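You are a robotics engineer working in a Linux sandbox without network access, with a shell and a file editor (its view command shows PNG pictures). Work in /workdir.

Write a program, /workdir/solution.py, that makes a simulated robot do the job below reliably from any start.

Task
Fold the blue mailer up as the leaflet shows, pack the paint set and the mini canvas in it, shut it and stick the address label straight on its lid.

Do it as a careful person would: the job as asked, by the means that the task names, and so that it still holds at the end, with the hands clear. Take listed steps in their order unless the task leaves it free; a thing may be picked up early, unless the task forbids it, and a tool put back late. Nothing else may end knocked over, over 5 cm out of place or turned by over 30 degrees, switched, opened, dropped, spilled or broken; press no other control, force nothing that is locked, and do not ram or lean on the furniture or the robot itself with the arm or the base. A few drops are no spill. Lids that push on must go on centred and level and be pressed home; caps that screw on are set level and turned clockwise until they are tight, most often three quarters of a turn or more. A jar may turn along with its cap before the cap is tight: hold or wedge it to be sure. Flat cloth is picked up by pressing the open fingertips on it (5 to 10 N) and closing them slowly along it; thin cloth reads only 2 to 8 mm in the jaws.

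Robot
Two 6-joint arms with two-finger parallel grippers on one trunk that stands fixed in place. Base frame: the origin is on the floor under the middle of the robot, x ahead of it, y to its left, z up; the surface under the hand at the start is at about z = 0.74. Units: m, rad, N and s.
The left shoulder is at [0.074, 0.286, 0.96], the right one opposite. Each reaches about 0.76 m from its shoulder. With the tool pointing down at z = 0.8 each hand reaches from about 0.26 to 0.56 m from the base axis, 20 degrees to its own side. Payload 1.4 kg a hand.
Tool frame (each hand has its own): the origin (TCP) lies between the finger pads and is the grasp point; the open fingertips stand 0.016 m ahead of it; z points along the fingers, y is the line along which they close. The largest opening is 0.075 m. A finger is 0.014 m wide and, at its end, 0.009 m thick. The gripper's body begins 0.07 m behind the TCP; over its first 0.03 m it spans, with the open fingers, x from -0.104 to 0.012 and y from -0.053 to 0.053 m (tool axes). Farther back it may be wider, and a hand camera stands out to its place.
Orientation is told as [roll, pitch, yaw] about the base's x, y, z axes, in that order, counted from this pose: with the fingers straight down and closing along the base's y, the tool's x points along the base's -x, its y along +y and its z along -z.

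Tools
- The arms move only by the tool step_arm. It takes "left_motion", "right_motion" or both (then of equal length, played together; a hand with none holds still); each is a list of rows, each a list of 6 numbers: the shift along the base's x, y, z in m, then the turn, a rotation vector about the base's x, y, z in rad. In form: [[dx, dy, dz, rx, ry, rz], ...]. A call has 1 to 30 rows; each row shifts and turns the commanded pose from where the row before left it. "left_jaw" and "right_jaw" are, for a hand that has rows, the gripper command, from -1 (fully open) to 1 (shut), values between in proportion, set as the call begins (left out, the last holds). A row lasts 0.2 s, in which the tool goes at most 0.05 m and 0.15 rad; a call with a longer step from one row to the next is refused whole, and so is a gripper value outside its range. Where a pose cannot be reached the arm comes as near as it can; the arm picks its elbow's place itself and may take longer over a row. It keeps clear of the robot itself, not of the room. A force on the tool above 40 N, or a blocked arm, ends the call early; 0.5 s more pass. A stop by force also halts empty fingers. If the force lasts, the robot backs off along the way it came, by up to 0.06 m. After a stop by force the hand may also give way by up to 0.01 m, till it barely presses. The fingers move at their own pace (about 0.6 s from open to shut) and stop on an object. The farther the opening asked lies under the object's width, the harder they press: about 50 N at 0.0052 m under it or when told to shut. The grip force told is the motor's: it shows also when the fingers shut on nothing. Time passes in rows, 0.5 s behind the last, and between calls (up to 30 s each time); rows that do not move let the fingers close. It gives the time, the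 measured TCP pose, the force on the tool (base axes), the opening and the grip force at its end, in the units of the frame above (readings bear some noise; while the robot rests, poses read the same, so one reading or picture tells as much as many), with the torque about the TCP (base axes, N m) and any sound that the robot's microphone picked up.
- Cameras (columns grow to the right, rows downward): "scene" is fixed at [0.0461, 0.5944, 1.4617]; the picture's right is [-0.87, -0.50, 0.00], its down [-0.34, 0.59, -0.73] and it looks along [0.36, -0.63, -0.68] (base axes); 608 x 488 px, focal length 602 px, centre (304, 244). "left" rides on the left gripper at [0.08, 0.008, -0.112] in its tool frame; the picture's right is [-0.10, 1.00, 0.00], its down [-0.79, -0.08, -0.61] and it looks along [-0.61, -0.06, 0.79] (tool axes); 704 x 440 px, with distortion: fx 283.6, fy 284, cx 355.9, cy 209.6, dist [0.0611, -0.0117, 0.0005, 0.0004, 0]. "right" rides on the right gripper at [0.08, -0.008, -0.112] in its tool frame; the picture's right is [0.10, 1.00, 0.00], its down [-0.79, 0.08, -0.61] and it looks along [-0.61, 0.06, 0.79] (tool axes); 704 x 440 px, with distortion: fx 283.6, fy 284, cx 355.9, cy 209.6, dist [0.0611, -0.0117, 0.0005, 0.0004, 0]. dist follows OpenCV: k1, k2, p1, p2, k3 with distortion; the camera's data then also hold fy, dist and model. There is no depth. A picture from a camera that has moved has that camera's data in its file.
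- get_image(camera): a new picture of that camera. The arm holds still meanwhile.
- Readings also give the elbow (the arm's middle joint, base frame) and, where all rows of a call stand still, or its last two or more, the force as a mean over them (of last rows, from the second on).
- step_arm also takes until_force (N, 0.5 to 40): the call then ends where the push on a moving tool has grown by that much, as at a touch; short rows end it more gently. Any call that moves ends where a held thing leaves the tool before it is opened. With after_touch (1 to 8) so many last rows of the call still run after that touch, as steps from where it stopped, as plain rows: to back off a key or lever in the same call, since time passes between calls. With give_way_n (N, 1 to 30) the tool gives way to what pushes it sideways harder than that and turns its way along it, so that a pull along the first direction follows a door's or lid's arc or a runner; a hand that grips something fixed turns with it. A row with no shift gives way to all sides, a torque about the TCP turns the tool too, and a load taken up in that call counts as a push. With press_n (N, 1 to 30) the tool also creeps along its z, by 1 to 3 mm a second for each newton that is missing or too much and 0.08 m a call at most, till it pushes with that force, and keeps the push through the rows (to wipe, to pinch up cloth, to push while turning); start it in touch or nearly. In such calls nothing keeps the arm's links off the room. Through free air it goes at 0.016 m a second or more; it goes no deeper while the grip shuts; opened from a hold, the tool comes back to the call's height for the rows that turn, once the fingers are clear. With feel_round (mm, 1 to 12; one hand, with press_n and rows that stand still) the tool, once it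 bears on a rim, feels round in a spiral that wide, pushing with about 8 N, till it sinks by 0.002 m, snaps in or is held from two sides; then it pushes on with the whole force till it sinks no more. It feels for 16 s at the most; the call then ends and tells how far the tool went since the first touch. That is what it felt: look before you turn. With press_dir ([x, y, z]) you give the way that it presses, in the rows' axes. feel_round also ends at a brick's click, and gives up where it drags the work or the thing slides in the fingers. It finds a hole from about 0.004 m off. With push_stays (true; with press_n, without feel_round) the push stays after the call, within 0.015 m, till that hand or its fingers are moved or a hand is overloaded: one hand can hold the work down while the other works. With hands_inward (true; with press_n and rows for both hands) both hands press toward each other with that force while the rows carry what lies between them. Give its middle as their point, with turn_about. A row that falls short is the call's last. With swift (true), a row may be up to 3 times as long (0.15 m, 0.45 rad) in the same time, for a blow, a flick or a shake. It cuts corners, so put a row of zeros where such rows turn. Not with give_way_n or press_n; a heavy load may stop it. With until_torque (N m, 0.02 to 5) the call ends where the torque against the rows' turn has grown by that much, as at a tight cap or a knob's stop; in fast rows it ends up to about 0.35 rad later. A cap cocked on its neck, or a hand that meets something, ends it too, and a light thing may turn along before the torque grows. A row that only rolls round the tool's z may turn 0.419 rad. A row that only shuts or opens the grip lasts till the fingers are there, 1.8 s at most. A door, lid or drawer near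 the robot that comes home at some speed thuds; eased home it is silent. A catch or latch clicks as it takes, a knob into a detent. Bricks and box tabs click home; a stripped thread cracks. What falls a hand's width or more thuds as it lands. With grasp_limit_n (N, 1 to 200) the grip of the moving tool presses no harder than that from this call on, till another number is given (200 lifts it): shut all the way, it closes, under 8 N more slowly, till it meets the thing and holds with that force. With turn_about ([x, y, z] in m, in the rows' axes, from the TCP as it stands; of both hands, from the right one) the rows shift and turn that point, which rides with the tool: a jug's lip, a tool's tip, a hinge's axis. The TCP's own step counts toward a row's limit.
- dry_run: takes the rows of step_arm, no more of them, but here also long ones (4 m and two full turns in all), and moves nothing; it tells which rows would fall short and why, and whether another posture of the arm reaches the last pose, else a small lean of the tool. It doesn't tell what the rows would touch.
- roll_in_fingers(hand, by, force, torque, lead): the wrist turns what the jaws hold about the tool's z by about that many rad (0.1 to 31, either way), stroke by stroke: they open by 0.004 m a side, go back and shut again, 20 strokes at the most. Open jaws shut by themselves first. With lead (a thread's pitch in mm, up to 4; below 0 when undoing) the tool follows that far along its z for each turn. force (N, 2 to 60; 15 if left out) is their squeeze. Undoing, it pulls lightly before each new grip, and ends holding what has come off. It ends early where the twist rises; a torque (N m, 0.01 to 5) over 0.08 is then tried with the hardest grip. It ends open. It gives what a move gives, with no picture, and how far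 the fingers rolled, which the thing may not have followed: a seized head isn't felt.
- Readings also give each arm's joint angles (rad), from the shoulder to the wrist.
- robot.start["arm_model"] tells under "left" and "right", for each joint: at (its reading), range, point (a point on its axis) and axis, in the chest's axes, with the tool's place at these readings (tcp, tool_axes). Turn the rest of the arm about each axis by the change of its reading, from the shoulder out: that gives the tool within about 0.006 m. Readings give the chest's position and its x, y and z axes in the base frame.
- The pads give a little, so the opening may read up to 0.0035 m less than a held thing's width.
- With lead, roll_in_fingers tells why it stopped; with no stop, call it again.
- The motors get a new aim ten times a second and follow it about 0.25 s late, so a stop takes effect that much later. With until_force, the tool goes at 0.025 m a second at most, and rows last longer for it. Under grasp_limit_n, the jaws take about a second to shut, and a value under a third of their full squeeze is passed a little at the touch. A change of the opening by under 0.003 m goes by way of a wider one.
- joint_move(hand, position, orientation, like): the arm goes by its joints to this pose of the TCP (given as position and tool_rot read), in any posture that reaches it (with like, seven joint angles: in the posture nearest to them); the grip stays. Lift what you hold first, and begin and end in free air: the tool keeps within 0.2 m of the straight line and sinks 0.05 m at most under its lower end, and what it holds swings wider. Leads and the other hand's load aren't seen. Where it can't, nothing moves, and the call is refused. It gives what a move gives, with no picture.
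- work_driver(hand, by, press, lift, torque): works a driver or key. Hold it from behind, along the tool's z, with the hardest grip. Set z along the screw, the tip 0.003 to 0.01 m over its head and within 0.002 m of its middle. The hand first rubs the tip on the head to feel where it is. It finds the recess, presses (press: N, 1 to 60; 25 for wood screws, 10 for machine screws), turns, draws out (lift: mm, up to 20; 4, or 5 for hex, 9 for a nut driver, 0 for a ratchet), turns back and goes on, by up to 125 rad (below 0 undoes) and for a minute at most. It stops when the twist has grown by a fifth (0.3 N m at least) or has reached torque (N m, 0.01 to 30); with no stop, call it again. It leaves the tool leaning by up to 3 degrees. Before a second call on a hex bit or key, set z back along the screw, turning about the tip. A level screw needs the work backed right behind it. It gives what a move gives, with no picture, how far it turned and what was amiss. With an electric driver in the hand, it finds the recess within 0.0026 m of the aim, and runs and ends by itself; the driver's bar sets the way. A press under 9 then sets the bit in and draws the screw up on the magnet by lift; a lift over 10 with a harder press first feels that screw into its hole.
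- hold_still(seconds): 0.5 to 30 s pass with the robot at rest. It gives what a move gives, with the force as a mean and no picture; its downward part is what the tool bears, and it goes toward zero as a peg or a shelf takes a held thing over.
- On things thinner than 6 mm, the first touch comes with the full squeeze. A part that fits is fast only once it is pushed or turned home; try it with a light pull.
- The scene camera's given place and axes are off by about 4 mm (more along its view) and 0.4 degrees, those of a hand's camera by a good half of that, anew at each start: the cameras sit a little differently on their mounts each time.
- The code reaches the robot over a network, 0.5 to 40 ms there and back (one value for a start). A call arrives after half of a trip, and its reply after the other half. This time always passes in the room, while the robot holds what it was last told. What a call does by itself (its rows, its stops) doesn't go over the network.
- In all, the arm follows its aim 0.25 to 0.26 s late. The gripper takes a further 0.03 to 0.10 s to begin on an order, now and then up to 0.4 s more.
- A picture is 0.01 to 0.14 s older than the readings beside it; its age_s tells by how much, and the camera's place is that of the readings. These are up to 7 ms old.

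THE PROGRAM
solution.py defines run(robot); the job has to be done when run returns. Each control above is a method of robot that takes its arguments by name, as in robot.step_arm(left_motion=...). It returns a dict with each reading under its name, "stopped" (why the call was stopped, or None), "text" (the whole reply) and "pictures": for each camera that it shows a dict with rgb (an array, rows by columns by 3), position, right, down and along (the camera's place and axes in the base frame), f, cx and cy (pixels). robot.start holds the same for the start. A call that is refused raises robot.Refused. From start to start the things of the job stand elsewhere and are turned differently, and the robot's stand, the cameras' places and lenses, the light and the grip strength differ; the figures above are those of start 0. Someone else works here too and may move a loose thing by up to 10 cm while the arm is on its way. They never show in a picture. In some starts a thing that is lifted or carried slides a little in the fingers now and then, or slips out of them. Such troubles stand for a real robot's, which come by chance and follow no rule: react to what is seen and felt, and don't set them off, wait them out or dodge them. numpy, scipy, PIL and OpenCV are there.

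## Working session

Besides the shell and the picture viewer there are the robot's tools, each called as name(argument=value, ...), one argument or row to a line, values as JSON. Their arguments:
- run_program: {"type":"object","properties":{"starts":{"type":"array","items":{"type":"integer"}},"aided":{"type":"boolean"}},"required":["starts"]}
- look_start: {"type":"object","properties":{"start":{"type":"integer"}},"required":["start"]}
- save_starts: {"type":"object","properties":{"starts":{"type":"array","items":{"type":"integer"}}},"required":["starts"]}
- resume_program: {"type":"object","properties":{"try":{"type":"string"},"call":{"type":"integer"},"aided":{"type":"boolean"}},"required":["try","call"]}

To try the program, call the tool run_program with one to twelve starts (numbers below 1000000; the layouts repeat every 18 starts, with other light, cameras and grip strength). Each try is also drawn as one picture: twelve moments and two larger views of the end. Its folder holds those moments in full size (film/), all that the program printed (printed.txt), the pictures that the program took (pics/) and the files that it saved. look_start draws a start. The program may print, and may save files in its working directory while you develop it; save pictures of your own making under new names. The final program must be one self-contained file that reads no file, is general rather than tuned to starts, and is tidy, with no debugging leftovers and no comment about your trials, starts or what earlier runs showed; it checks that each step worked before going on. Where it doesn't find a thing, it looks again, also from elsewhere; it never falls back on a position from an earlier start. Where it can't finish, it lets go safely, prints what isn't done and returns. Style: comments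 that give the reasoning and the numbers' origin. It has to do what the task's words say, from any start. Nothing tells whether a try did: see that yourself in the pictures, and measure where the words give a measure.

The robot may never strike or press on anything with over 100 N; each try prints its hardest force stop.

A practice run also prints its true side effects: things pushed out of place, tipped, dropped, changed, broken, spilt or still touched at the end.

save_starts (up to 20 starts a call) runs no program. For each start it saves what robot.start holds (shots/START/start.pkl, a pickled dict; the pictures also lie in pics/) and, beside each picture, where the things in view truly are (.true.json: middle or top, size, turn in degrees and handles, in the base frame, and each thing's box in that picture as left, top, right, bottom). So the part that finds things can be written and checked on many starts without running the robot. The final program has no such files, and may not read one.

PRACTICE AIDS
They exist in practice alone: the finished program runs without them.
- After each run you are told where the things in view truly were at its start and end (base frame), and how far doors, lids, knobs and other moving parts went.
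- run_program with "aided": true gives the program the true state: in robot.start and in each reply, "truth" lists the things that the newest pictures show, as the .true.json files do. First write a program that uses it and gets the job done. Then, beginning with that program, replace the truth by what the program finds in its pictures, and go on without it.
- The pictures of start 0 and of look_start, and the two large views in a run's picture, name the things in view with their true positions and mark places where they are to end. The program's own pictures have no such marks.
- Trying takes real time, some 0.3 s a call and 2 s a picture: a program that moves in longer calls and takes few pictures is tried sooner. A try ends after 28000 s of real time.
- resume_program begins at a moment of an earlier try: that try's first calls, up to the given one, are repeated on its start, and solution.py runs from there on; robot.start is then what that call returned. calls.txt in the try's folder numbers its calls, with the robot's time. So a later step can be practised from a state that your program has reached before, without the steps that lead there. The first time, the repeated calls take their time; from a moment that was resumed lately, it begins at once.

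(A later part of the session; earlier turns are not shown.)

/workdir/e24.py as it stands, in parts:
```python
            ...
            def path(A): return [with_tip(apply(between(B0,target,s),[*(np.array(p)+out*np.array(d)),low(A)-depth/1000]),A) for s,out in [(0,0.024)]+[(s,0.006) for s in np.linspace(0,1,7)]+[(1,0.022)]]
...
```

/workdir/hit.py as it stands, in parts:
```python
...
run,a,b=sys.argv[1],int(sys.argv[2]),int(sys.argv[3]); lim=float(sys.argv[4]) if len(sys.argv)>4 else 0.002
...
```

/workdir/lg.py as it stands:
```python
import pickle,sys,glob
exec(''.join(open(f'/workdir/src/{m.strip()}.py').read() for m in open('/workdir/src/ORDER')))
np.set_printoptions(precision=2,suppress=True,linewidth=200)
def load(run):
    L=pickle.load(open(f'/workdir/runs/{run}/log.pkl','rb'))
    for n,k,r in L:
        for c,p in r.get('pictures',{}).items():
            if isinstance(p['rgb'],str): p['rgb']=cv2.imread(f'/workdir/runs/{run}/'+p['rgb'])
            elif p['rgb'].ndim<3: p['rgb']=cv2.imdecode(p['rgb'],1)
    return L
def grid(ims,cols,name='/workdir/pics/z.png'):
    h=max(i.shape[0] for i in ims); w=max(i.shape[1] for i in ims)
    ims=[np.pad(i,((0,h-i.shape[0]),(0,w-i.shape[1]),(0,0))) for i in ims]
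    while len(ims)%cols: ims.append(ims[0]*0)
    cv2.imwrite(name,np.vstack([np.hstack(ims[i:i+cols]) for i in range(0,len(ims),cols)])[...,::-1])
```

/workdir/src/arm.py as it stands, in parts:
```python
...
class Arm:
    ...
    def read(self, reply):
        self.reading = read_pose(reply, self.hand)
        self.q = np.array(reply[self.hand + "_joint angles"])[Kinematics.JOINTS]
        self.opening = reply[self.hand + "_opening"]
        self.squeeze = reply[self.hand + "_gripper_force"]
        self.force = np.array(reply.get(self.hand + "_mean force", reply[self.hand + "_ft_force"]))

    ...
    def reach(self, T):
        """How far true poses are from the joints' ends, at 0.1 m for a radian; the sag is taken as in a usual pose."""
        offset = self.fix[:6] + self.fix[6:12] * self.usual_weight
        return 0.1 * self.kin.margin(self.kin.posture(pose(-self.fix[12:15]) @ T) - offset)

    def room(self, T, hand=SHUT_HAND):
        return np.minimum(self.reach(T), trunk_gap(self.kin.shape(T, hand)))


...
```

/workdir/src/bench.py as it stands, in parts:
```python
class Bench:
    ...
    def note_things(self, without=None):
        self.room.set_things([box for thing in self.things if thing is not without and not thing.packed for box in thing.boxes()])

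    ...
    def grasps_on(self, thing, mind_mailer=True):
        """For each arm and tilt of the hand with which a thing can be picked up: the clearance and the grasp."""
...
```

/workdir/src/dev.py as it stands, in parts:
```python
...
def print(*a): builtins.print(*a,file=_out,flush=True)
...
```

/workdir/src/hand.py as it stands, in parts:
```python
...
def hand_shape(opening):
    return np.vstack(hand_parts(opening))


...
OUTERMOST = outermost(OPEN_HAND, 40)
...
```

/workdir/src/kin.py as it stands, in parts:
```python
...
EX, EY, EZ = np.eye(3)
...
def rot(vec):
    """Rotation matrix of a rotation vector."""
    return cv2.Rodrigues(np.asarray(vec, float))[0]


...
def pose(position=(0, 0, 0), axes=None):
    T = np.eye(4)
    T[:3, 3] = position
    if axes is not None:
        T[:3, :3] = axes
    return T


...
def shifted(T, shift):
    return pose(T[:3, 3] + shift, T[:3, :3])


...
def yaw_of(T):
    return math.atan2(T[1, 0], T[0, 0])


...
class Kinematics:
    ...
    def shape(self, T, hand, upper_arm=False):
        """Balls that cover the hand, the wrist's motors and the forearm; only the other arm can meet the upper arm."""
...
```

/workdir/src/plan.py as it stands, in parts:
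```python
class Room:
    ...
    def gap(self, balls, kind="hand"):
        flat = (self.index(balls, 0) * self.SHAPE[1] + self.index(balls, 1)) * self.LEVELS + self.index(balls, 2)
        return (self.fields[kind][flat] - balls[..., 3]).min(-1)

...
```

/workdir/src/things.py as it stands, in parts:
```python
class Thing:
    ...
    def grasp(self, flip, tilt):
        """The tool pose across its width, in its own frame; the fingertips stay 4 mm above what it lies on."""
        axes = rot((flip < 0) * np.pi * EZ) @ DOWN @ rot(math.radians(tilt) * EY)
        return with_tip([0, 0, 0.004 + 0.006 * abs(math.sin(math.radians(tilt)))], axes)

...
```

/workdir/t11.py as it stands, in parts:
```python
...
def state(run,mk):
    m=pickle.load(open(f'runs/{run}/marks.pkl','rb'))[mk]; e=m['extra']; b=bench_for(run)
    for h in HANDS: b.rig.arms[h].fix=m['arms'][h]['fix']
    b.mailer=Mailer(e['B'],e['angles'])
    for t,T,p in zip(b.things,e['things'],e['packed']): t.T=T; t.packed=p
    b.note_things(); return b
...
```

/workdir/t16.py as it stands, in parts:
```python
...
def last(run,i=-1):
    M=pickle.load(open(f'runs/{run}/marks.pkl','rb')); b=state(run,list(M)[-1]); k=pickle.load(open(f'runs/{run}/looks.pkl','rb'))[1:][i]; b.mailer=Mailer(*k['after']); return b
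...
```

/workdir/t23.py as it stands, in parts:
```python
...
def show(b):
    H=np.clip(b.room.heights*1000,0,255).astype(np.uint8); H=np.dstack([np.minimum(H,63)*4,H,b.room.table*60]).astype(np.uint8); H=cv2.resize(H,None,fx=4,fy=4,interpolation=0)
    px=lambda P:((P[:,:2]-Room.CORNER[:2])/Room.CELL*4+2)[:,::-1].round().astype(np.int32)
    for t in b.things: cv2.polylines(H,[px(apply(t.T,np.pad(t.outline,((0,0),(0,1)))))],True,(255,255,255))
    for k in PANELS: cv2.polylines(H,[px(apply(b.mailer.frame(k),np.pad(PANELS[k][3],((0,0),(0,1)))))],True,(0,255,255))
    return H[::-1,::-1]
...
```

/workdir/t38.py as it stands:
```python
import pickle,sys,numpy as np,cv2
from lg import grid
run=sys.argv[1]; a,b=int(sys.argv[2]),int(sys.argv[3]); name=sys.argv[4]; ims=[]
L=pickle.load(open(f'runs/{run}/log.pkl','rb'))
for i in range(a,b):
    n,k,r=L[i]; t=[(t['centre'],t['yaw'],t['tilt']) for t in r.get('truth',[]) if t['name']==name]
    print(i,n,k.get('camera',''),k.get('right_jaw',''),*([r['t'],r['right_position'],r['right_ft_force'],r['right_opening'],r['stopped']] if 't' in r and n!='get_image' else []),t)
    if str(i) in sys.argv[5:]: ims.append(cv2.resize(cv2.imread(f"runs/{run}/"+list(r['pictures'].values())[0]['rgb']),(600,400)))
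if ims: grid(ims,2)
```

```bash
cd /workdir; export OMP_NUM_THREADS=1 OPENBLAS_NUM_THREADS=1; python3 t38.py 088_start90 739 778 'paint set' 742 758 770 771 > /dev/null; cp pics/z.png pics/y.png; cat t23.py; cat src/plan.py
```

```text
exec(open("t16.py").read().rsplit("if __name"+"__",1)[0])
def show(b):
    H=np.clip(b.room.heights*1000,0,255).astype(np.uint8); H=np.dstack([np.minimum(H,63)*4,H,b.room.table*60]).astype(np.uint8); H=cv2.resize(H,None,fx=4,fy=4,interpolation=0)
    px=lambda P:((P[:,:2]-Room.CORNER[:2])/Room.CELL*4+2)[:,::-1].round().astype(np.int32)
    for t in b.things: cv2.polylines(H,[px(apply(t.T,np.pad(t.outline,((0,0),(0,1)))))],True,(255,255,255))
    for k in PANELS: cv2.polylines(H,[px(apply(b.mailer.frame(k),np.pad(PANELS[k][3],((0,0),(0,1)))))],True,(0,255,255))
    return H[::-1,::-1]
if __name__=='__main__':
  b=state('086_start81','z'); m=b.mailer
  for s in stages(b)[0]:
    c=Choice(s,b); print(s.flap,'space',c.space*1000,'work',c.work.max()*1000)
    for w in c.ways:
        T=m.T@w.poses
        for a in b.arms: print('   ',a.hand,w.how,round(w.cost*1000),(a.reach(T)*1000).round(),(b.room.gap(a.kin.shape(T,w.shape[OUTERMOST]),a.hand)*1000).round()) if (a.reach(T)>-0.03).all() else 0
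  grid([show(b),cv2.imread('runs/086_start81/film/'+sorted(os.listdir('runs/086_start81/film'))[-3])[...,::-1]],2)


class Room:
    """The table and how far each point above it is from the things that stand there."""
    CELL = 0.007
    CORNER = np.array([0.0, -0.77, TABLE])
    SHAPE, LEVELS = (130, 220), 80

    def __init__(self, heights, table):
        self.heights, self.table = heights, table
        layers = [self.cells() + level * self.CELL * EZ for level in range(self.LEVELS)]

        def field(distance):
            return np.dstack([np.float32(distance(points)) for points in layers])

        plate = field(trunk_distance)
        # What else each kind of thing must keep off: a hand that works alone has the other arm parked beside it.
        # The shelf's size includes the margin that the robot keeps with its hands, which the card doesn't need.
        self.robot = {"card": plate + 0.012, "hand": plate} | {
            hand: np.minimum(plate, field(lambda p: box_distance(p, pose([0.19, -side * 0.41, 1.17]), [0.18, 0.085, 0.21])))
            for hand, side in zip(HANDS, (1, -1))}
        self.set_things([])

    @classmethod
    def unseen(cls):
        """The room before it is mapped: the table's loose things are up to 0.08 m high, leaflets stand at its back."""
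        x = cls.cells()[..., 0]
        return cls(np.clip(3 * (x - 0.48), 0.08, 0.35), x > 0)

    @classmethod
    def mapped(cls, views, blank, boxes):
        """From pictures of the table with the flat blank and some known loose things on it."""
        cells = cls.cells()
        wood, free = [camera.shows("wood") for camera in views], [1 - camera.hidden for camera in views]

        def shows_table(z):
            """Whether about half of the pictures show the table behind each cell at this height."""
            seen, in_view = (sum(table_map(camera, np.float32(image), cls.CELL, cls.CORNER[:2], cls.SHAPE, TABLE + z)
                                 for camera, image in zip(views, images)) for images in (wood, free))
            # From afar, parts of the robot that aren't masked hide much, so the near pictures have their own say.
            return (seen > 0.9) & ((seen > 0.42 * in_view) | (mosaic(views, wood, cls.CELL, cls.CORNER[:2], cls.SHAPE, TABLE + z) > 0.5))

        bare = ndimage.binary_opening(shows_table(0), np.ones((3, 3)))
        # The table is square to the robot; its front and its left end are where most of the wood stops.
        rows, columns = np.flatnonzero(bare.sum(1) > 25), np.flatnonzero(bare.sum(0) > 15)
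        table = np.zeros(cls.SHAPE, bool)
        table[rows[0] + 1:, :columns[-1]] = True
        flat = apply(inv(blank), cells)
        known = bare | ~table | np.array([[cv2.pointPolygonTest(OUTLINE.astype(np.float32), p[:2], True) > -0.012
                                           for p in row] for row in flat])
        for T, half in boxes:
            known |= (np.abs(apply(inv(T), cells))[..., :2] < half[:2] + 0.012 + half[2]).all(-1)
        known = ~ndimage.binary_opening(~known, np.ones((3, 3)), border_value=1)
        # Where no table shows past a thing, it is a leaflet, which leans back by 1 in 3.
        behind = cells[..., 0] - np.maximum.accumulate(np.where(known, cells[..., 0], 0), 0)
        heights = np.where(known, 0, np.minimum(0.01 + 3 * behind, 0.4))
        for z in np.arange(0.22, 0.01, -0.02):
            heights[~known & shows_table(z)] = z
        # Shadows make low patches: small ones, and some beside the loose things.
        patches, count = ndimage.label(heights > 0)
        shadow = (ndimage.maximum(heights, patches, range(count + 1)) < 0.045) & (np.bincount(patches.ravel()) < 60)
        heights[shadow[patches]] = 0
        for T, half in boxes:
            heights[(heights < 0.045) & (np.abs(apply(inv(T), cells))[..., :2] < half[:2] + 0.045).all(-1)] = 0
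        return cls(heights, table)

    @classmethod
    def cells(cls):
        return np.dstack([*(np.indices(cls.SHAPE) * cls.CELL + cls.CORNER[:2, None, None]), np.full(cls.SHAPE, TABLE)])

    def set_things(self, boxes):
        """Adds loose things, each a pose and its half sizes, to what stands fixed."""
        heights = self.heights.copy()
        for T, half in boxes:
            under = (np.abs(apply(inv(T), self.cells()))[..., :2] < half[:2]).all(-1)
            heights[under] = np.maximum(heights[under], T[2, 3] + half[2] - TABLE)
        free = (np.arange(self.LEVELS) + 0.5) * self.CELL > heights[..., None]
        field = np.float32((ndimage.distance_transform_edt(free) - 0.5) * self.CELL)
        self.fields = {kind: np.minimum(field, near).ravel() for kind, near in self.robot.items()}

    def index(self, points, axis):
        cell = ((points[..., axis] - self.CORNER[axis]) / self.CELL + 0.5).astype(np.int32)
        return np.clip(cell, 0, (*self.SHAPE, self.LEVELS)[axis] - 1)

    def gap(self, balls, kind="hand"):
        flat = (self.index(balls, 0) * self.SHAPE[1] + self.index(balls, 1)) * self.LEVELS + self.index(balls, 2)
        return (self.fields[kind][flat] - balls[..., 3]).min(-1)

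    def bears(self, points):
        return self.table[self.index(points, 0), self.index(points, 1)].all(-1)


# A clearance of GOOD covers what the arms' calibration and their sag leave open; under TIGHT nothing is tried.
GOOD, TIGHT = 0.014, 0.005


class Way:
    """One hand's part in a step: key poses in the mailer's frame, the first of them in free air."""

    def __init__(self, poses, shape, how, cost=0.0, presses=False, only=None, shared=(slice(None),), errand=None):
        self.poses, self.shape, self.how, self.cost = np.array(poses), shape, how, cost
        self.presses = presses   # on the card, so that the table must be under its last pose
        self.only = only         # the arm that it is for, if not for both
        self.shared = shared     # for each duty of the other hand, the poses at which it is there too
        self.errand = errand     # the hand's balls where it fetches something, in the room's frame

    def clearance(self, arm, stations, room, alone):
        T = stations[:, None] @ self.poses
        gap = np.where((room.bears(T[:, -1:, :3, 3]) | (not self.presses)) & (self.only in (None, arm)), 1.0, -1.0)
        for k in range(len(self.poses)):
            ok = gap > TIGHT
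            gap[ok] = np.minimum(gap[ok], arm.reach(T[ok, k]))
        for k in range(len(self.poses)):
            ok = gap > TIGHT
            balls = arm.kin.shape(T[ok, k], self.shape[OUTERMOST])
            gap[ok] = np.minimum(gap[ok], room.gap(balls, arm.hand if alone else "hand"))
        return gap


class Step:
    """Something to be done to the mailer. It offers ways for the working hand and for one that holds."""
    name = ""
    support = [(0, 0)]   # places on the blank (mm) that need the table under them
    loose = ()           # the creases that it changes
    opening = 0.03       # of the jaws, to let go if it fails
    failures = ()        # the arm, the way and the station of each try that didn't work

    def ways(self, m):
        raise NotImplementedError

    def duties(self, m):
        """For each thing that the other hand has to do in turn, the holds that would serve."""
        return []

    def states(self, m):
        return [m]

    def sequel(self, m):
        """Steps of which one has to be possible afterwards at the same station, and the mailer as they find it."""
        return [], m


class Choice:
    """The best way of doing a step, for each of many places of the mailer (stations)."""

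    def __init__(self, step, bench, m=None):
        self.step, self.m, self.room, self.arms = step, m or bench.mailer.own(), bench.room, bench.arms
        self.ways, self.duties, self.hand_gaps = step.ways(self.m), step.duties(self.m), {}
        steps, after = step.sequel(self.m)
        self.sequel = [Choice(later, bench, after) for later in steps]
        self.here = bench.mailer.T
        self.weigh(self.here[None])

    def weigh(self, stations):
        step, m, room, self.stations = self.step, self.m, self.room, stations
        self.space = np.where(room.bears(placed(stations, np.pad(step.support, ((0, 0), (0, 2))) / 1000)), 1.0, -1.0)
        # The card may come nearer to things than a hand may, and where it lies already it has room.
        lying = np.where(np.abs(stations - self.here).max((1, 2)) < 1e-6, 1, rims_gap(m.rims(), stations, room))
        swept = [state.rims()[np.abs(state.rims() - m.rims()).max(1) > 0.001] for state in step.states(m)]
        for gap in [lying] + [rims_gap(rims, stations, room) for rims in swept if len(rims)]:
            self.space = np.minimum(self.space, gap + 0.008)
        self.work = self.values(self.ways, self.space > TIGHT, not self.duties)
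        for arm, how, T in step.failures:
            # What has failed at about this station is left as a last resort, and that arm is trusted less there.
            near = np.linalg.norm((stations - T)[:, :2] @ [[0.1, 0], [0, 0], [0, 0], [0, 1]], axis=(1, 2)) < 0.04
            share = np.where(near, np.array([[0.15 if way.how == how else 0.7] for way in self.ways] or 1), 1)
            values = self.work[self.arms.index(arm)]
            values[:] = np.minimum(values, TIGHT + share * (values - TIGHT))
        by_arm, self.holding = self.work.max(1), []
        for holds in self.duties:
            self.holding.append(self.values(holds, by_arm.max(0) > TIGHT, False))
            by_arm = np.minimum(by_arm, self.holding[-1].max(1)[::-1])
        self.value = by_arm.max(0)
        for later in self.sequel:
            later.weigh(stations)
        if self.sequel:
            self.value = np.minimum(self.value, np.max([later.value for later in self.sequel], 0))

    def values(self, ways, wanted, alone):
        """Clearance less cost, by arm, way and station."""
        out = np.full((2, max(1, len(ways)), len(wanted)), -1, np.float32)
        for (a, arm), (w, way) in itertools.product(enumerate(self.arms), enumerate(ways)):
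            gap = np.minimum(way.clearance(arm, self.stations[wanted], self.room, alone), self.space[wanted])
            if way.errand is not None and (ok := gap > TIGHT).any():
                gap[ok] = np.minimum(gap[ok], self.m.gap(placed(np.linalg.inv(self.stations[wanted][ok]), way.errand)))
            out[a, w, wanted] = np.minimum(gap, 2 * GOOD) - way.cost
        return out

    def best(self, k):
        """At one station: the value, the working arm and its way, the other arm and its hold for each duty."""
        best = (-1.0,)
        for flat in np.argsort(-self.work[..., k], None)[:24]:
            a, w = np.unravel_index(flat, self.work.shape[:2])
            value, holds = self.work[a, w, k], []
            for duty in range(len(self.duties)):
                if value > max(best[0], TIGHT):
                    value, hold = self.beside(a, w, duty, k, max(best[0], TIGHT), value)
                    holds.append(hold)
            if value > max(best[0], TIGHT):
                best = (value, self.arms[a], self.ways[w], self.arms[1 - a], *holds)
        if self.sequel and best[0] > TIGHT:
            best = (min(best[0], max(later.best(k)[0] for later in self.sequel)), *best[1:])
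        return best

    def beside(self, a, w, duty, k, least, enough):
        """The best hold for a duty beside a way of the working arm, and its value."""
        way, holds, S = self.ways[w], self.duties[duty], self.stations[k]
        poses = way.poses[way.shared[duty]]
        if not holds:
            return -1.0, None
        if (w, duty) not in self.hand_gaps:
            self.hand_gaps[w, duty] = hands_apart(placed(poses, way.shape), placed(np.array([h.poses[-1] for h in holds]), SHUT_HAND))
        hopes = np.minimum(self.holding[duty][1 - a, :, k], self.hand_gaps[w, duty])
        order = np.argsort(-hopes)[:30]
        order = order[hopes[order] > least]
        if not len(order):
            return -1.0, None
        # The forearms, unlike the hands, lie differently at each station.
        arm, holder, values = self.arms[a], self.arms[1 - a], hopes[order]
        poses, held = S @ poses, S @ np.array([holds[h].poses[-1] for h in order])
        for poses, held in ((poses, held), (arm.commanded(poses), holder.commanded(held))):
            if values.max() > least:
                swept, balls, hand = arm.kin.shape(poses, way.shape, True), holder.kin.shape(held, SHUT_HAND, True), len(SHUT_HAND)
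                values = np.min([values, hands_apart(swept[:, hand:], balls), hands_apart(swept[:, :hand], balls[:, hand:])], 0)
        return min(values.max(), enough), holds[order[values.argmax()]]


def hands_apart(swept, others):
    """The room between one arm's balls in some poses and the other's in each of some, less what the robot keeps."""
    swept = swept.reshape(-1, 4)
    small, large = swept[swept[:, 3] < 0.01], swept[swept[:, 3] >= 0.01]
    gaps = cdist(others.reshape(-1, 4)[:, :3], large[:, :3]) - large[:, 3] - 0.003
    gaps = gaps.min(1).reshape(others.shape[:2])
    if len(small):
        distance, nearest = cKDTree(small[:, :3]).query(others[..., :3], distance_upper_bound=0.1)
        gaps = np.minimum(gaps, distance - np.r_[small[:, 3], 0][nearest] - 0.007)
    return (gaps - others[..., 3]).min(1)


def rims_gap(rims, stations, room):
    """How far points of the mailer are from the things on the table, and from the robot, at each station."""
    return np.concatenate([room.gap(placed(part, rims), "card") for part in np.array_split(stations, len(stations) // 2000 + 1)])


def handles(m):
    """Holds by which the mailer can be slid about: on standing flaps and walls."""
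    spots = [("front", u, -84) for u in (-35, 35)] + [("tuck", 0, 232)]
    spots += [(("inner", s), s * 188, 0) for s in (1, -1)] + [(("wing", s), s * 104, 160) for s in (1, -1)]
    spots = [(name, u, v) for name, u, v in spots if 55 < m.slope(name) < 110 and m.at(name, u, v)[2] < 0.075]
    walls = [(("outer", s), s * 125, -15) for s in (1, -1) if m.locked(s)]
    tilts = (0, -18, 18, -36, 36) if len(walls) == 2 else (0, -20, 20) if len(spots) < 4 else (0,)
    ways = []
    for (name, u, v), flip, tilt in itertools.product(spots + walls, (1, -1), tilts):
        # The jaws come down nearer to upright than the flap stands, and turn it that far.
        turn = np.clip(88 - m.slope(name), -8, 18)
        G, own = m.folded({name: m.angles[name] + turn}).grasping(name, u, v, flip, tilt), [name]
        if name[0] == "outer":
            G = shifted(G, 0.0034 * m.way(name, 0, 0, 1))
            own += [(part, name[1]) for part in ("top", "inner", "front ear", "back ear")]
        poses, width = np.array([shifted(G, -0.055 * G[:3, 2]), G]), 0.028 + 0.001 * abs(turn)
        if m.gap(placed(np.r_[poses, [poses.mean(0)]], hand_shape(width)), own).min() > 0.005:
            # A pull on the front wall could bend it open again while nothing holds it.
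            ways.append(Way(poses, hand_shape(width), (name, width), abs(tilt) * 1e-4 + 0.002 * (name == "front")))
    return ways


MIDDLE = np.array([[0, 0.02, 0, 0], [0, 0.06, 0, 0]])   # the mailer's centre of weight lies between these


def pushed(point, way, length):
    """How the flat blank moves when a point of it is pushed; its friction acts about 0.13 m from its middle."""
    middle = MIDDLE[:, :3].mean(0)
    lever = cross(point - middle, way)[2]
    shift = length / (1 + (lever / 0.13) ** 2)
    return shifted(turn_about(middle, EZ, shift * lever / 0.13 ** 2), shift * way)


class Routes:
    """The stations that the mailer can be slid to, with what it takes to get there."""
    STEP = (0.015, 0.015, math.radians(7.5))
    REGRASP = 25   # as costly as so many steps

    def __init__(self, bench):
        m, room = bench.mailer.own(), bench.room
        here = np.r_[bench.mailer.T[:2, 3], yaw_of(bench.mailer.T)]
        spans = [np.arange(min(0, round((low - at) / step)), max(0, round((high - at) / step)) + 1)
                 for at, step, low, high in zip(here, self.STEP, (0.2, -0.34), (0.54, 0.22))] + [np.arange(48)]
        index = np.stack(np.meshgrid(*spans, indexing="ij"), -1)
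        places = here + index.reshape(-1, 3) * self.STEP
        stations = np.array([on_table(0, 0, yaw) for yaw in places[:48, 2]])[index[..., 2].ravel()]
        stations[:, :2, 3] = places[:, :2]
        first = np.flatnonzero(~index.reshape(-1, 3).any(1))[0]
        gap = rims_gap(m.rims(), stations, room)
        free = (gap >= min(0.004, gap[first])) & room.bears(placed(stations, MIDDLE))
        free[first] = True
        number = np.where(free, np.cumsum(free) - 1, -1).reshape(index.shape[:3])
        self.stations, self.gap, self.first, n = stations[free], gap[free], number.ravel()[first], free.sum()
        self.grasps = [(arm, way) for arm in bench.rig.arms.values() for way in handles(m)]
        # One layer of the graph for the mailer let go, and one for each grasp.
        padded = np.pad(number, ((1, 1), (1, 1), (0, 0)), constant_values=-1)
        steps = [(np.roll(padded, d, (0, 1, 2))[1:-1, 1:-1][number >= 0], np.linalg.norm(d))
                 for d in itertools.product((-1, 0, 1), repeat=3) if d > (0, 0, 0)]
        near = np.clip(1 - self.gap / 0.015, 0, 2) * 6
        edges = [np.zeros((3, 0), np.float32)]
        for layer, (arm, way) in enumerate(self.grasps, 1):
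            reach = way.clearance(arm, self.stations, room, True)
            # Where the mailer lies now, a grasp that is just possible is better than none.
            ok = reach > np.where(np.linalg.norm(self.stations - bench.mailer.T, axis=(1, 2)) < 0.04, TIGHT, 0.01)
            a = np.flatnonzero(ok)
            edges.append(np.float32([a, a + layer * n, self.REGRASP * (0.5 + 100 * way.cost) + 0 * a]))
            for b, length in steps:
                a = np.flatnonzero(ok & (b >= 0) & ok[b])
                edges.append(np.float32([a + layer * n, b[a] + layer * n, length * (1 + near[a] + near[b[a]])]))
        edges = np.hstack(edges)
        edges = sparse.csr_matrix((edges[2], np.int32(edges[:2])), shape=(n * (len(self.grasps) + 1),) * 2)
        cost, self.before = dijkstra(edges, False, self.first, True)
        self.cost = cost[:n]

    def first_stroke(self, goal):
        """The grasp and the stations of the first part of the way to a station."""
        nodes, n = [goal], len(self.stations)
        while nodes[-1] != self.first:
            nodes.append(self.before[nodes[-1]])
        stroke = list(itertools.takewhile(lambda node: node >= n, nodes[-2::-1]))
        return self.grasps[stroke[0] // n - 1], self.stations[np.array(stroke) % n]
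```

View /workdir/pics/y.png

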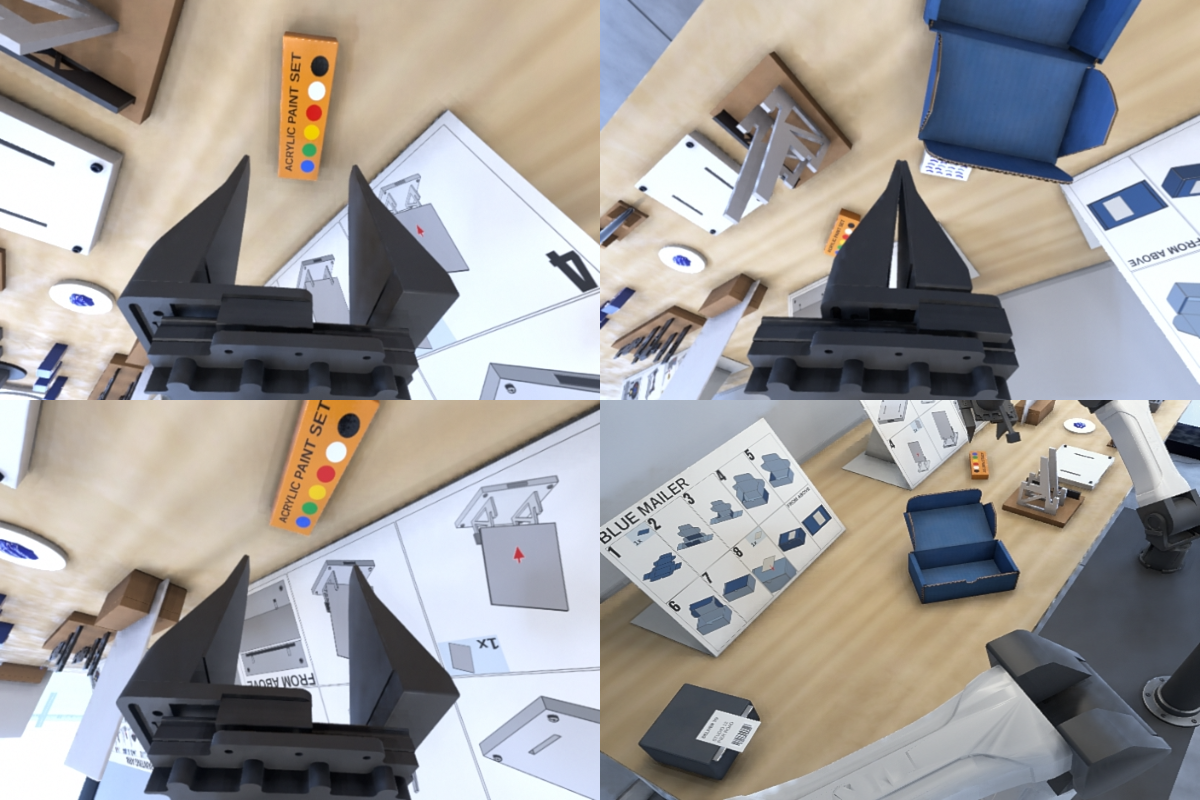

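```bash
cd /workdir; export OMP_NUM_THREADS=1 OPENBLAS_NUM_THREADS=1; cat > t39.py <<'E'
exec(open("t23.py").read().rsplit("if __name"+"__",1)[0])
b=state('088_start90','z'); p=b.goods[0]; print(p.T[:2,3]*1000,np.degrees(yaw_of(p.T)))
print({(a.hand,t):round(g,3) for (a,t),(g,_) in b.grasps_on(p).items()})
b.note_things(without=p); a=b.rig.right
for tilt in (0,-12,12,-24,24,-36,36,-48,48):
  for flip in (1,-1):
    out=[]
    for skew in (0,-.25,.25):
        G=p.T@pose(axes=rot(skew*EZ))@p.grasp(flip,tilt); T=np.array([shifted(G,.075*EZ),G])
        out+=[(a.reach(T)*1000).round(),(b.room.gap(a.kin.shape(T,hand_shape(.058)[OUTERMOST]),a.hand)*1000).round()]
    if max(o.min() for o in out[::2])>-20: print(tilt,flip,*out)
grid([show(b)],1)
E
python3 t39.py; sed -n 1,98p src/arm.py
```

```text
[ 505.49 -562.07] 120.40496358314935
{}
-12 -1 [22. 40.] [35.  2.] [20. 39.] [38.  2.] [24. 42.] [36.  2.]
-24 -1 [72. 82.] [35.  2.] [63. 75.] [39.  2.] [77. 87.] [33. -6.]
24 1 [-49. -49.] [30.  2.] [-19. -19.] [32.  4.] [-78. -78.] [29. -6.]
-36 -1 [104. 112.] [35.  2.] [ 92. 100.] [39.  2.] [111. 119.] [24. -6.]
-48 -1 [107. 107.] [35.  2.] [89. 89.] [39.  2.] [114. 110.] [17. -6.]


class Trouble(Exception):
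    """A step that didn't work."""


class Arm:
    """One arm: its readings, its command, and the calibration that turns readings into true poses."""
    # Calibration: joint offsets, sag per N m of weight, shift and tilt of the shoulder, camera mount.
    SPREAD = np.r_[np.radians([2, 2, 2, 3, 2, 2]), np.radians([0.001, 0.06, 0.1, 0.25, 0.25, 0.5]),
                   0.015, 0.008, 0.008, np.radians([0.3, 0.7]), [0.002] * 3, np.radians([0.25] * 3)]
    USUAL = np.r_[np.zeros(6), np.radians([0, 0.02, 0.03, 0.45, 0.4, 0.5]), np.zeros(11)]
    STIFFNESS = np.array([150, 250, 120, 20, 10, 12.0])   # N m a radian, from pressing on the table

    def __init__(self, start, hand):
        self.hand = hand
        self.side = 1 if hand == "left" else -1
        self.kin = Kinematics(start, hand)
        self.fix = self.USUAL.copy()
        self.command = read_pose(start, hand)
        self.read(start)
        self.mount = inv(self.reading) @ Camera(start["pictures"][hand]).T
        self.aim = self.now()
        self.load = np.zeros((0, 4))   # balls round what the hand carries, in tool axes
        self.retreat = None            # while it holds the mailer down: the way back
        self.usual_weight = self.weight(self.kin.posture(pose([0.38, 0.1 * self.side, 0.78], DOWN)))[1]

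    def read(self, reply):
        self.reading = read_pose(reply, self.hand)
        self.q = np.array(reply[self.hand + "_joint angles"])[Kinematics.JOINTS]
        self.opening = reply[self.hand + "_opening"]
        self.squeeze = reply[self.hand + "_gripper_force"]
        self.force = np.array(reply.get(self.hand + "_mean force", reply[self.hand + "_ft_force"]))

    def weight(self, q):
        """The tool's pose by the readings and the torque of the arm's own weight at each joint."""
        T, p, a = self.kin.forward(q)
        # Rough masses: their scale is absorbed by the fitted sag.
        masses = np.array([0, 1.4, 1.0, 0.45, 0.4, 0.7])
        centres = np.array([p[0], (p[1] + p[2]) / 2, (p[2] + p[3]) / 2, p[4], p[5], apply(T, [-0.04, 0, -0.09])])
        beyond = np.cumsum(masses[::-1])[::-1]
        moment = np.cumsum((masses[:, None] * centres)[::-1], 0)[::-1] - beyond[:, None] * p
        return T, 9.81 * (moment[:, 0] * a[:, 1] - moment[:, 1] * a[:, 0])

    def correction(self, q, fix=None, weight=None):
        """The true tool pose is this times the pose that is read at q."""
        fix = self.fix if fix is None else fix
        T, torque = self.weight(q) if weight is None else weight
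        bent = self.kin.forward(q + fix[:6] + fix[6:12] * torque)[0]
        shoulder = self.kin.points[0]
        tilt = rot([fix[15], fix[16], 0])
        return pose(shoulder - tilt @ shoulder + fix[12:15], tilt) @ bent @ inv(T)

    def lens(self, fix=None):
        fix = self.fix if fix is None else fix
        return self.mount @ pose(fix[17:20], rot(fix[20:23]))

    def now(self):
        return self.correction(self.q) @ self.reading

    def solve(self, target):
        """The command and the joint angles that give a true pose."""
        q = self.kin.posture(target)
        q = self.q if np.isnan(q).any() else q
        for _ in range(3):
            command = inv(self.correction(q)) @ target
            found = self.kin.posture(command)
            q = q if np.isnan(found).any() else found
        return command, found

    def commanded(self, poses):
        """About the commands for some true poses near each other. It is by these that the robot keeps its arms apart."""
        q = self.kin.posture(poses[len(poses) // 2])
        return inv(self.correction(self.q if np.isnan(q).any() else q)) @ poses

    def loaded(self, T, force, at=None, torque=0):
        """Where to aim so that the hand stands at T while it pushes at a point (its tips) and twists so hard."""
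        q = self.solve(T)[1]
        if np.isnan(q).any():
            return T
        free, J = self.kin.jacobian(q)
        wrench = np.r_[force, cross((tip_of(T) if at is None else at) - T[:3, 3], force) + torque]
        bent = self.kin.forward(q + J.T @ wrench / self.STIFFNESS)[0]
        return pose(T[:3, 3] + bent[:3, 3] - free[:3, 3], bent[:3, :3] @ free[:3, :3].T @ T[:3, :3])

    def reach(self, T):
        """How far true poses are from the joints' ends, at 0.1 m for a radian; the sag is taken as in a usual pose."""
        offset = self.fix[:6] + self.fix[6:12] * self.usual_weight
        return 0.1 * self.kin.margin(self.kin.posture(pose(-self.fix[12:15]) @ T) - offset)

    def room(self, T, hand=SHUT_HAND):
        return np.minimum(self.reach(T), trunk_gap(self.kin.shape(T, hand)))


class Rig:
    """Both arms, moved along lists of true poses."""

    def __init__(self, robot):
```

View /workdir/pics/z.png

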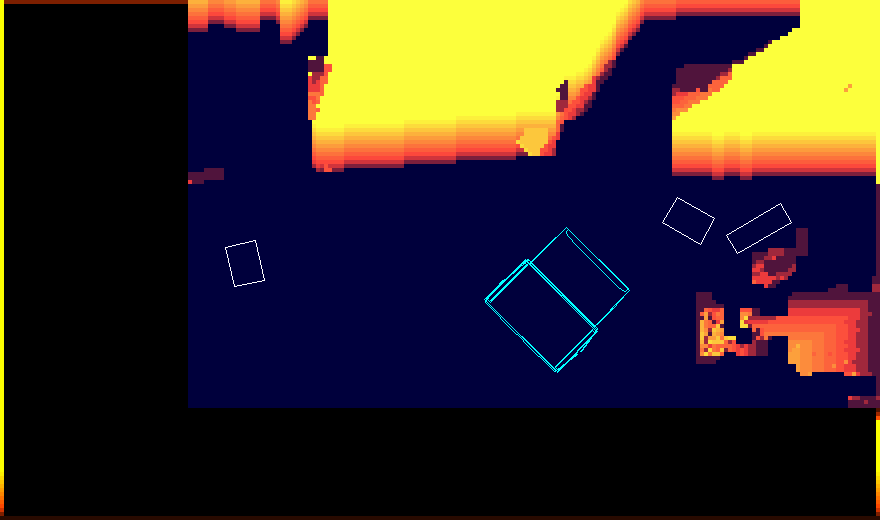

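```bash
cd /workdir; export OMP_NUM_THREADS=1 OPENBLAS_NUM_THREADS=1; cat > t40.py <<'E'
import pickle,glob,numpy as np,os
for d in sorted(glob.glob('runs/08[3-8]_*')):
    if not os.path.exists(d+'/log.pkl'): continue
    L=pickle.load(open(d+'/log.pkl','rb')); last={}
    for i,(n,k,r) in enumerate(L):
        for t in r.get('truth',[]):
            if t['name'] in ('paint set','mini canvas','address label','label feeder'):
                c=np.array(t['centre']); p=last.get(t['name'])
                if p and np.linalg.norm(c-p[1])>0.012 and c[2]<0.753 and p[1][2]<0.753 or p and t['name']=='label feeder' and np.linalg.norm(c-p[1])>0.003:
                    print(d[5:],t['name'],p[0],i,p[1][:2],c[:2],round(np.linalg.norm(c-p[1]),3),p[2],t['yaw'],r.get('right_position'))
                last[t['name']]=(i,c,t['yaw'])
E
python3 t40.py | cut -c1-170; grep -a -n -m12 '' runs/088_start91/out.txt | cut -c1-150;  python3 t38.py 088_start91 64 82 'paint set' | cut -c1-200
```

```text
083_start42 mini canvas 116 117 [ 0.348 -0.342] [ 0.35  -0.358] 0.016 -163.0 -158.0 [0.3644, -0.2274, 0.7988]
083_start42 paint set 583 584 [ 0.489 -0.286] [ 0.491 -0.375] 0.089 37.0 37.0 [0.413, -0.2224, 0.7956]
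083_start43 mini canvas 624 625 [ 0.409 -0.436] [ 0.413 -0.367] 0.069 106.0 105.0 [0.4046, -0.4325, 0.7649]
085_start65 paint set 917 918 [ 0.384 -0.106] [ 0.393 -0.119] 0.016 -127.0 -118.0 [0.3854, -0.1479, 0.8663]
085_start65 paint set 964 965 [ 0.423 -0.151] [ 0.436 -0.155] 0.014 -123.0 -115.0 [0.4247, -0.1909, 0.8638]
085_start68 mini canvas 74 75 [ 0.24  -0.451] [ 0.318 -0.451] 0.078 67.0 68.0 [0.238, -0.4501, 0.767]
085_start72 paint set 72 73 [ 0.382 -0.266] [ 0.422 -0.226] 0.057 119.0 131.0 [0.3796, -0.2677, 0.7706]
087_start97 paint set 756 757 [ 0.404 -0.008] [ 0.418 -0.012] 0.015 64.0 71.0 [0.431, -0.0431, 0.8582]
088_start105 paint set 470 471 [ 0.235 -0.211] [ 0.233 -0.223] 0.012 154.0 159.0 [0.25, -0.4264, 0.9828]
088_start90 paint set 743 744 [ 0.506 -0.479] [ 0.523 -0.576] 0.098 120.0 120.0 [0.5057, -0.4834, 0.7642]
1:calibration 32 34 [1.52 1.54 1.16 0.87 1.41 1.4 ]
2:   quality paint set 0.503
3:   quality canvas 0.707
4:   quality label 0.719
5:   find paint set [104. 248.   0.]  [1. 2.] 0 2 0
6:   find canvas [253. 103.   0.]  [0. 0.] 0  0
7:   find label [-272. -113.    0.]  [-1.  2.] 1  0
8:aside paint set [ 0.56 -0.3 ] right (1, -12) [ 0.52 -0.48]
9:   quality paint set 0.741
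10:   find paint set [105. 249.   0.]  [2. 1.] 0 2 0
11:   quality paint set 0.654
12:   find paint set [101. 242.   0.]  [1. 7.] 1 2 0
64 get_image right  [([0.563, -0.297, 0.751], 105.0, 2)]
65 step_arm   68.6 [0.3429, -0.2209, 0.9192] [-2.7, 0.1, -1.0] 0.075 None [([0.563, -0.297, 0.751], 105.0, 2)]
66 get_image right  [([0.563, -0.297, 0.751], 105.0, 2)]
67 step_arm   70.5 [0.4597, -0.0697, 0.855] [-8.5, -5.7, -0.1] 0.075 None [([0.563, -0.297, 0.751], 105.0, 2)]
68 get_image right  [([0.563, -0.297, 0.751], 105.0, 2)]
69 step_arm   73.5 [0.2527, -0.4227, 0.9801] [-3.4, 0.8, -2.9] 0.075 None [([0.563, -0.297, 0.751], 105.0, 2)]
70 step_arm   85.9 [0.2532, -0.4228, 0.9802] [-1.8, 0.9, -0.9] 0.075 None [([0.563, -0.297, 0.751], 105.0, 2)]
71 step_arm  -0.6533333333333333 89.2 [0.5647, -0.2943, 0.8374] [-7.3, -0.2, 0.3] 0.0617 None [([0.563, -0.297, 0.751], 105.0, 2)]
72 get_image right  [([0.563, -0.297, 0.751], 105.0, 2)]
73 get_image scene  [([0.563, -0.297, 0.751], 105.0, 2)]
74 step_arm   91.2 [0.5628, -0.2959, 0.7624] [-3.8, 0.1, 0.5] 0.0617 None [([0.563, -0.297, 0.751], 105.0, 2)]
75 step_arm  1.0 93.7 [0.5627, -0.296, 0.7606] [2.8, -0.4, 0.3] 0.0371 None [([0.563, -0.297, 0.751], 105.0, 2)]
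76 step_arm   96.0 [0.5638, -0.2946, 0.835] [0.7, 0.2, 1.0] 0.0086 stopped in row 4 (right hand): the held thing left the tool; the commanded pose is now the measured one [([0.56, -0.296, 0.751], 105.
77 joint_move   96.7 [0.5643, -0.2942, 0.8356] [2.7, -0.3, 0.9] 0.0 None [([0.56, -0.296, 0.751], 105.0, 2)]
78 joint_move   97.4 [0.5644, -0.2943, 0.8357] [-4.9, -0.4, -0.6] 0.0 None [([0.56, -0.296, 0.751], 105.0, 2)]
79 step_arm   98.1 [0.5621, -0.2947, 0.8339] [8.5, 0.1, 0.4] 0.0 None [([0.56, -0.296, 0.751], 105.0, 2)]
80 get_image right  [([0.56, -0.296, 0.751], 105.0, 2)]
81 get_image scene  [([0.56, -0.296, 0.751], 105.0, 2)]
```

```bash
cd /workdir; for s in 100 91 92 95; do echo "== $s"; grep -a -B3 -A4 '^!! \(right\|left\|the jaws\)' runs/088_start$s/out.txt | cut -c1-200 | sed 's/np.float64//g'; done; grep -ah '   above\|   bend' runs/088_*/out.txt
```

```text
== 100
   look 0 0.37 [ 0.36 -0.19] 19 top+=43 inner+=39   | riw=24 rwt=58 
station [ 0.45 -0.13] 34 [26.64] 33.293
   slide right ('inner', -1) 7
!! right hand out of reach, approached as far as the arm can: row 24 (row 24: the arm would meet the robot's body; short by 0.003 m and 0.035 rad)
   look 0 0.36 [ 0.36 -0.19] 19    |  
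station [ 0.45 -0.11] 34 [26.32] 33.707
   slide right ('inner', -1) 7
   look 0 0.49 [ 0.45 -0.12] 34    |  
== 91
   slide right ('wing', -1) 5
   look 0 0.41 [ 0.41 -0.07] 68    |  
-- turn a front ear in left (15.0, 0.0807369741824096, -1, 18) ((('outer', -1), -116, 0), (180, 14), 90)
!! the jaws missed the ear
   look 0 0.44 [ 0.4  -0.08] 68 frontE+=-18   |  
   look 1 0.40 [ 0.4  -0.08] 68 frontE+=-18   | rfe=-21 
-- turn a front ear in right (-29.562787764978943, 0.022, 1, 8) ((('outer', 1), 116, 0), (50, 14), 90)
   look 0 0.33 [ 0.4  -0.08] 67 frontE-=83   | fw=86 lfe=83 
--
   borne [88.6, 97.4, 48.7] 26.0 9 15 
   swung [89.0, 98.0, 62.6] 19.7 5 10 
   clamp 5.0 [89.2, 86.7, 78.2] 16.2 47 20 
!! right hand out of reach, approached as far as the arm can: row 1 (row 1: the arm can't take that pose from this posture; short by 0.0 m and 0.052 rad)
   look 0 0.47 [ 0.43 -0.06] 66 outer-=90 top-=90 inner-=90 ?outer-,top-,inner-  | lbe=89 lfe=89 liw=104 low=90 lwt=71 
   look 1 0.46 [ 0.43 -0.06] 66 outer-=90 top-=90 inner-=90 ?frontE-,outer-,top-,inner-  |  
   look 2 0.45 [ 0.43 -0.06] 66 outer-=90 top-=90 inner-=90 ?frontE-,outer-,top-,inner- ERR frontE-:89/80 |  
-- roll a side wall over right (26, -1, 0)
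--
   borne [88.7, 98.2, 48.7] 26.9 10 15 
   swung [89.0, 97.8, 62.9] 19.5 4 10 
   clamp 5.0 [90.4, 81.2, 84.5] 16.3 42 16 
!! right hand out of reach, approached as far as the arm can: row 1 (row 1: the arm can't take that pose from this posture; short by 0.0 m and 0.052 rad)
   look 0 0.45 [ 0.47 -0.07] -107 outer+=90 top+=90 inner+=90  ERR frontE-:89/81 frontE+:89/81 | rbe=89 rfe=89 riw=108 row=90 rwt=70 
-- roll a side wall over right (-26, -1, 16)
   swung [89.8, 69.9, 108.3] 21.9 0 1 
   clamp 5.0 [89.9, 70.6, 109.5] 8.6 39 8 
== 92
   look 0 0.78 [0.33 0.04] 147  ?floor ERR pos 4,1 | liw=94 lwt=86 
   look 1 0.50 [0.33 0.03] 147   ERR backE+:89/80 |  
-- shut the lid left (25, -1, 15) ((-1, 25), (145, 28), 315)
!! left hand out of reach, approached as far as the arm can: row 10 (row 10: the arm would meet the other arm; short by 0.004 m and 0.0 rad)
   look 0 0.57 [0.33 0.04] 146 lid=88 tuck=83 ?floor,back,lid,tuck  |  
   look 1 0.52 [0.33 0.04] 146 lid=-62 tuck=80  ERR backE+:89/80 |  
station [0.36 0.05] 131 [15.79] 28.146
   slide left ('outer', -1) 3
== 95
   slide right ('outer', -1) 8
   look 0 0.58 [ 0.37 -0.03] 58    |  
-- shut the lid right (-25, 1, -15) ((1, 0), (0, 28), 90)
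!! right hand out of reach, approached as far as the arm can: row 10 (row 10: the arm would meet the other arm; short by 0.003 m and 0.035 rad)
   look 0 0.53 [ 0.36 -0.03] 58 lid=-63 tuck=79   |  
   look 1 0.46 [ 0.36 -0.03] 59 lid=-60 tuck=76 ?backE-  |  
   look 2 0.41 [ 0.36 -0.03] 59 lid=-59 tuck=77 ?frontE- ERR backE-:89/81 |  
station [ 0.39 -0.08] 59 [15.79] 28.828
   bend 60
   above [ 19.   8. 147.] 0.0 [ 19.  -9. 136.] 179.7 38 0 
   bend 60
   above [ 18.  -2. 145.] 0.4 [ 21.  11. 131.] 0.3 52 0 
   bend 30
   above [ 20.  -1. 147.] 0.2 [ 21.  17. 135.] 179.1 37 0 
   bend 30
   above [ 17.   4. 146.] 0.1 [ 19. -11. 133.] 180.0 39 0 
   bend 40
   above [ 18.  -4. 149.] 0.0 [ 19.  12. 138.] 179.2 38 0 
   bend 30
   above [ 19.   7. 147.] 0.4 [ 19. -11. 135.] 179.2 39 0 
   bend 40
   above [ 20.   7. 148.] 0.4 [ 20. -11. 134.] 179.3 38 0 
   bend 40
   above [ 21.   7. 144.] 0.3 [ 18. -10. 133.] 179.7 38 0 
```

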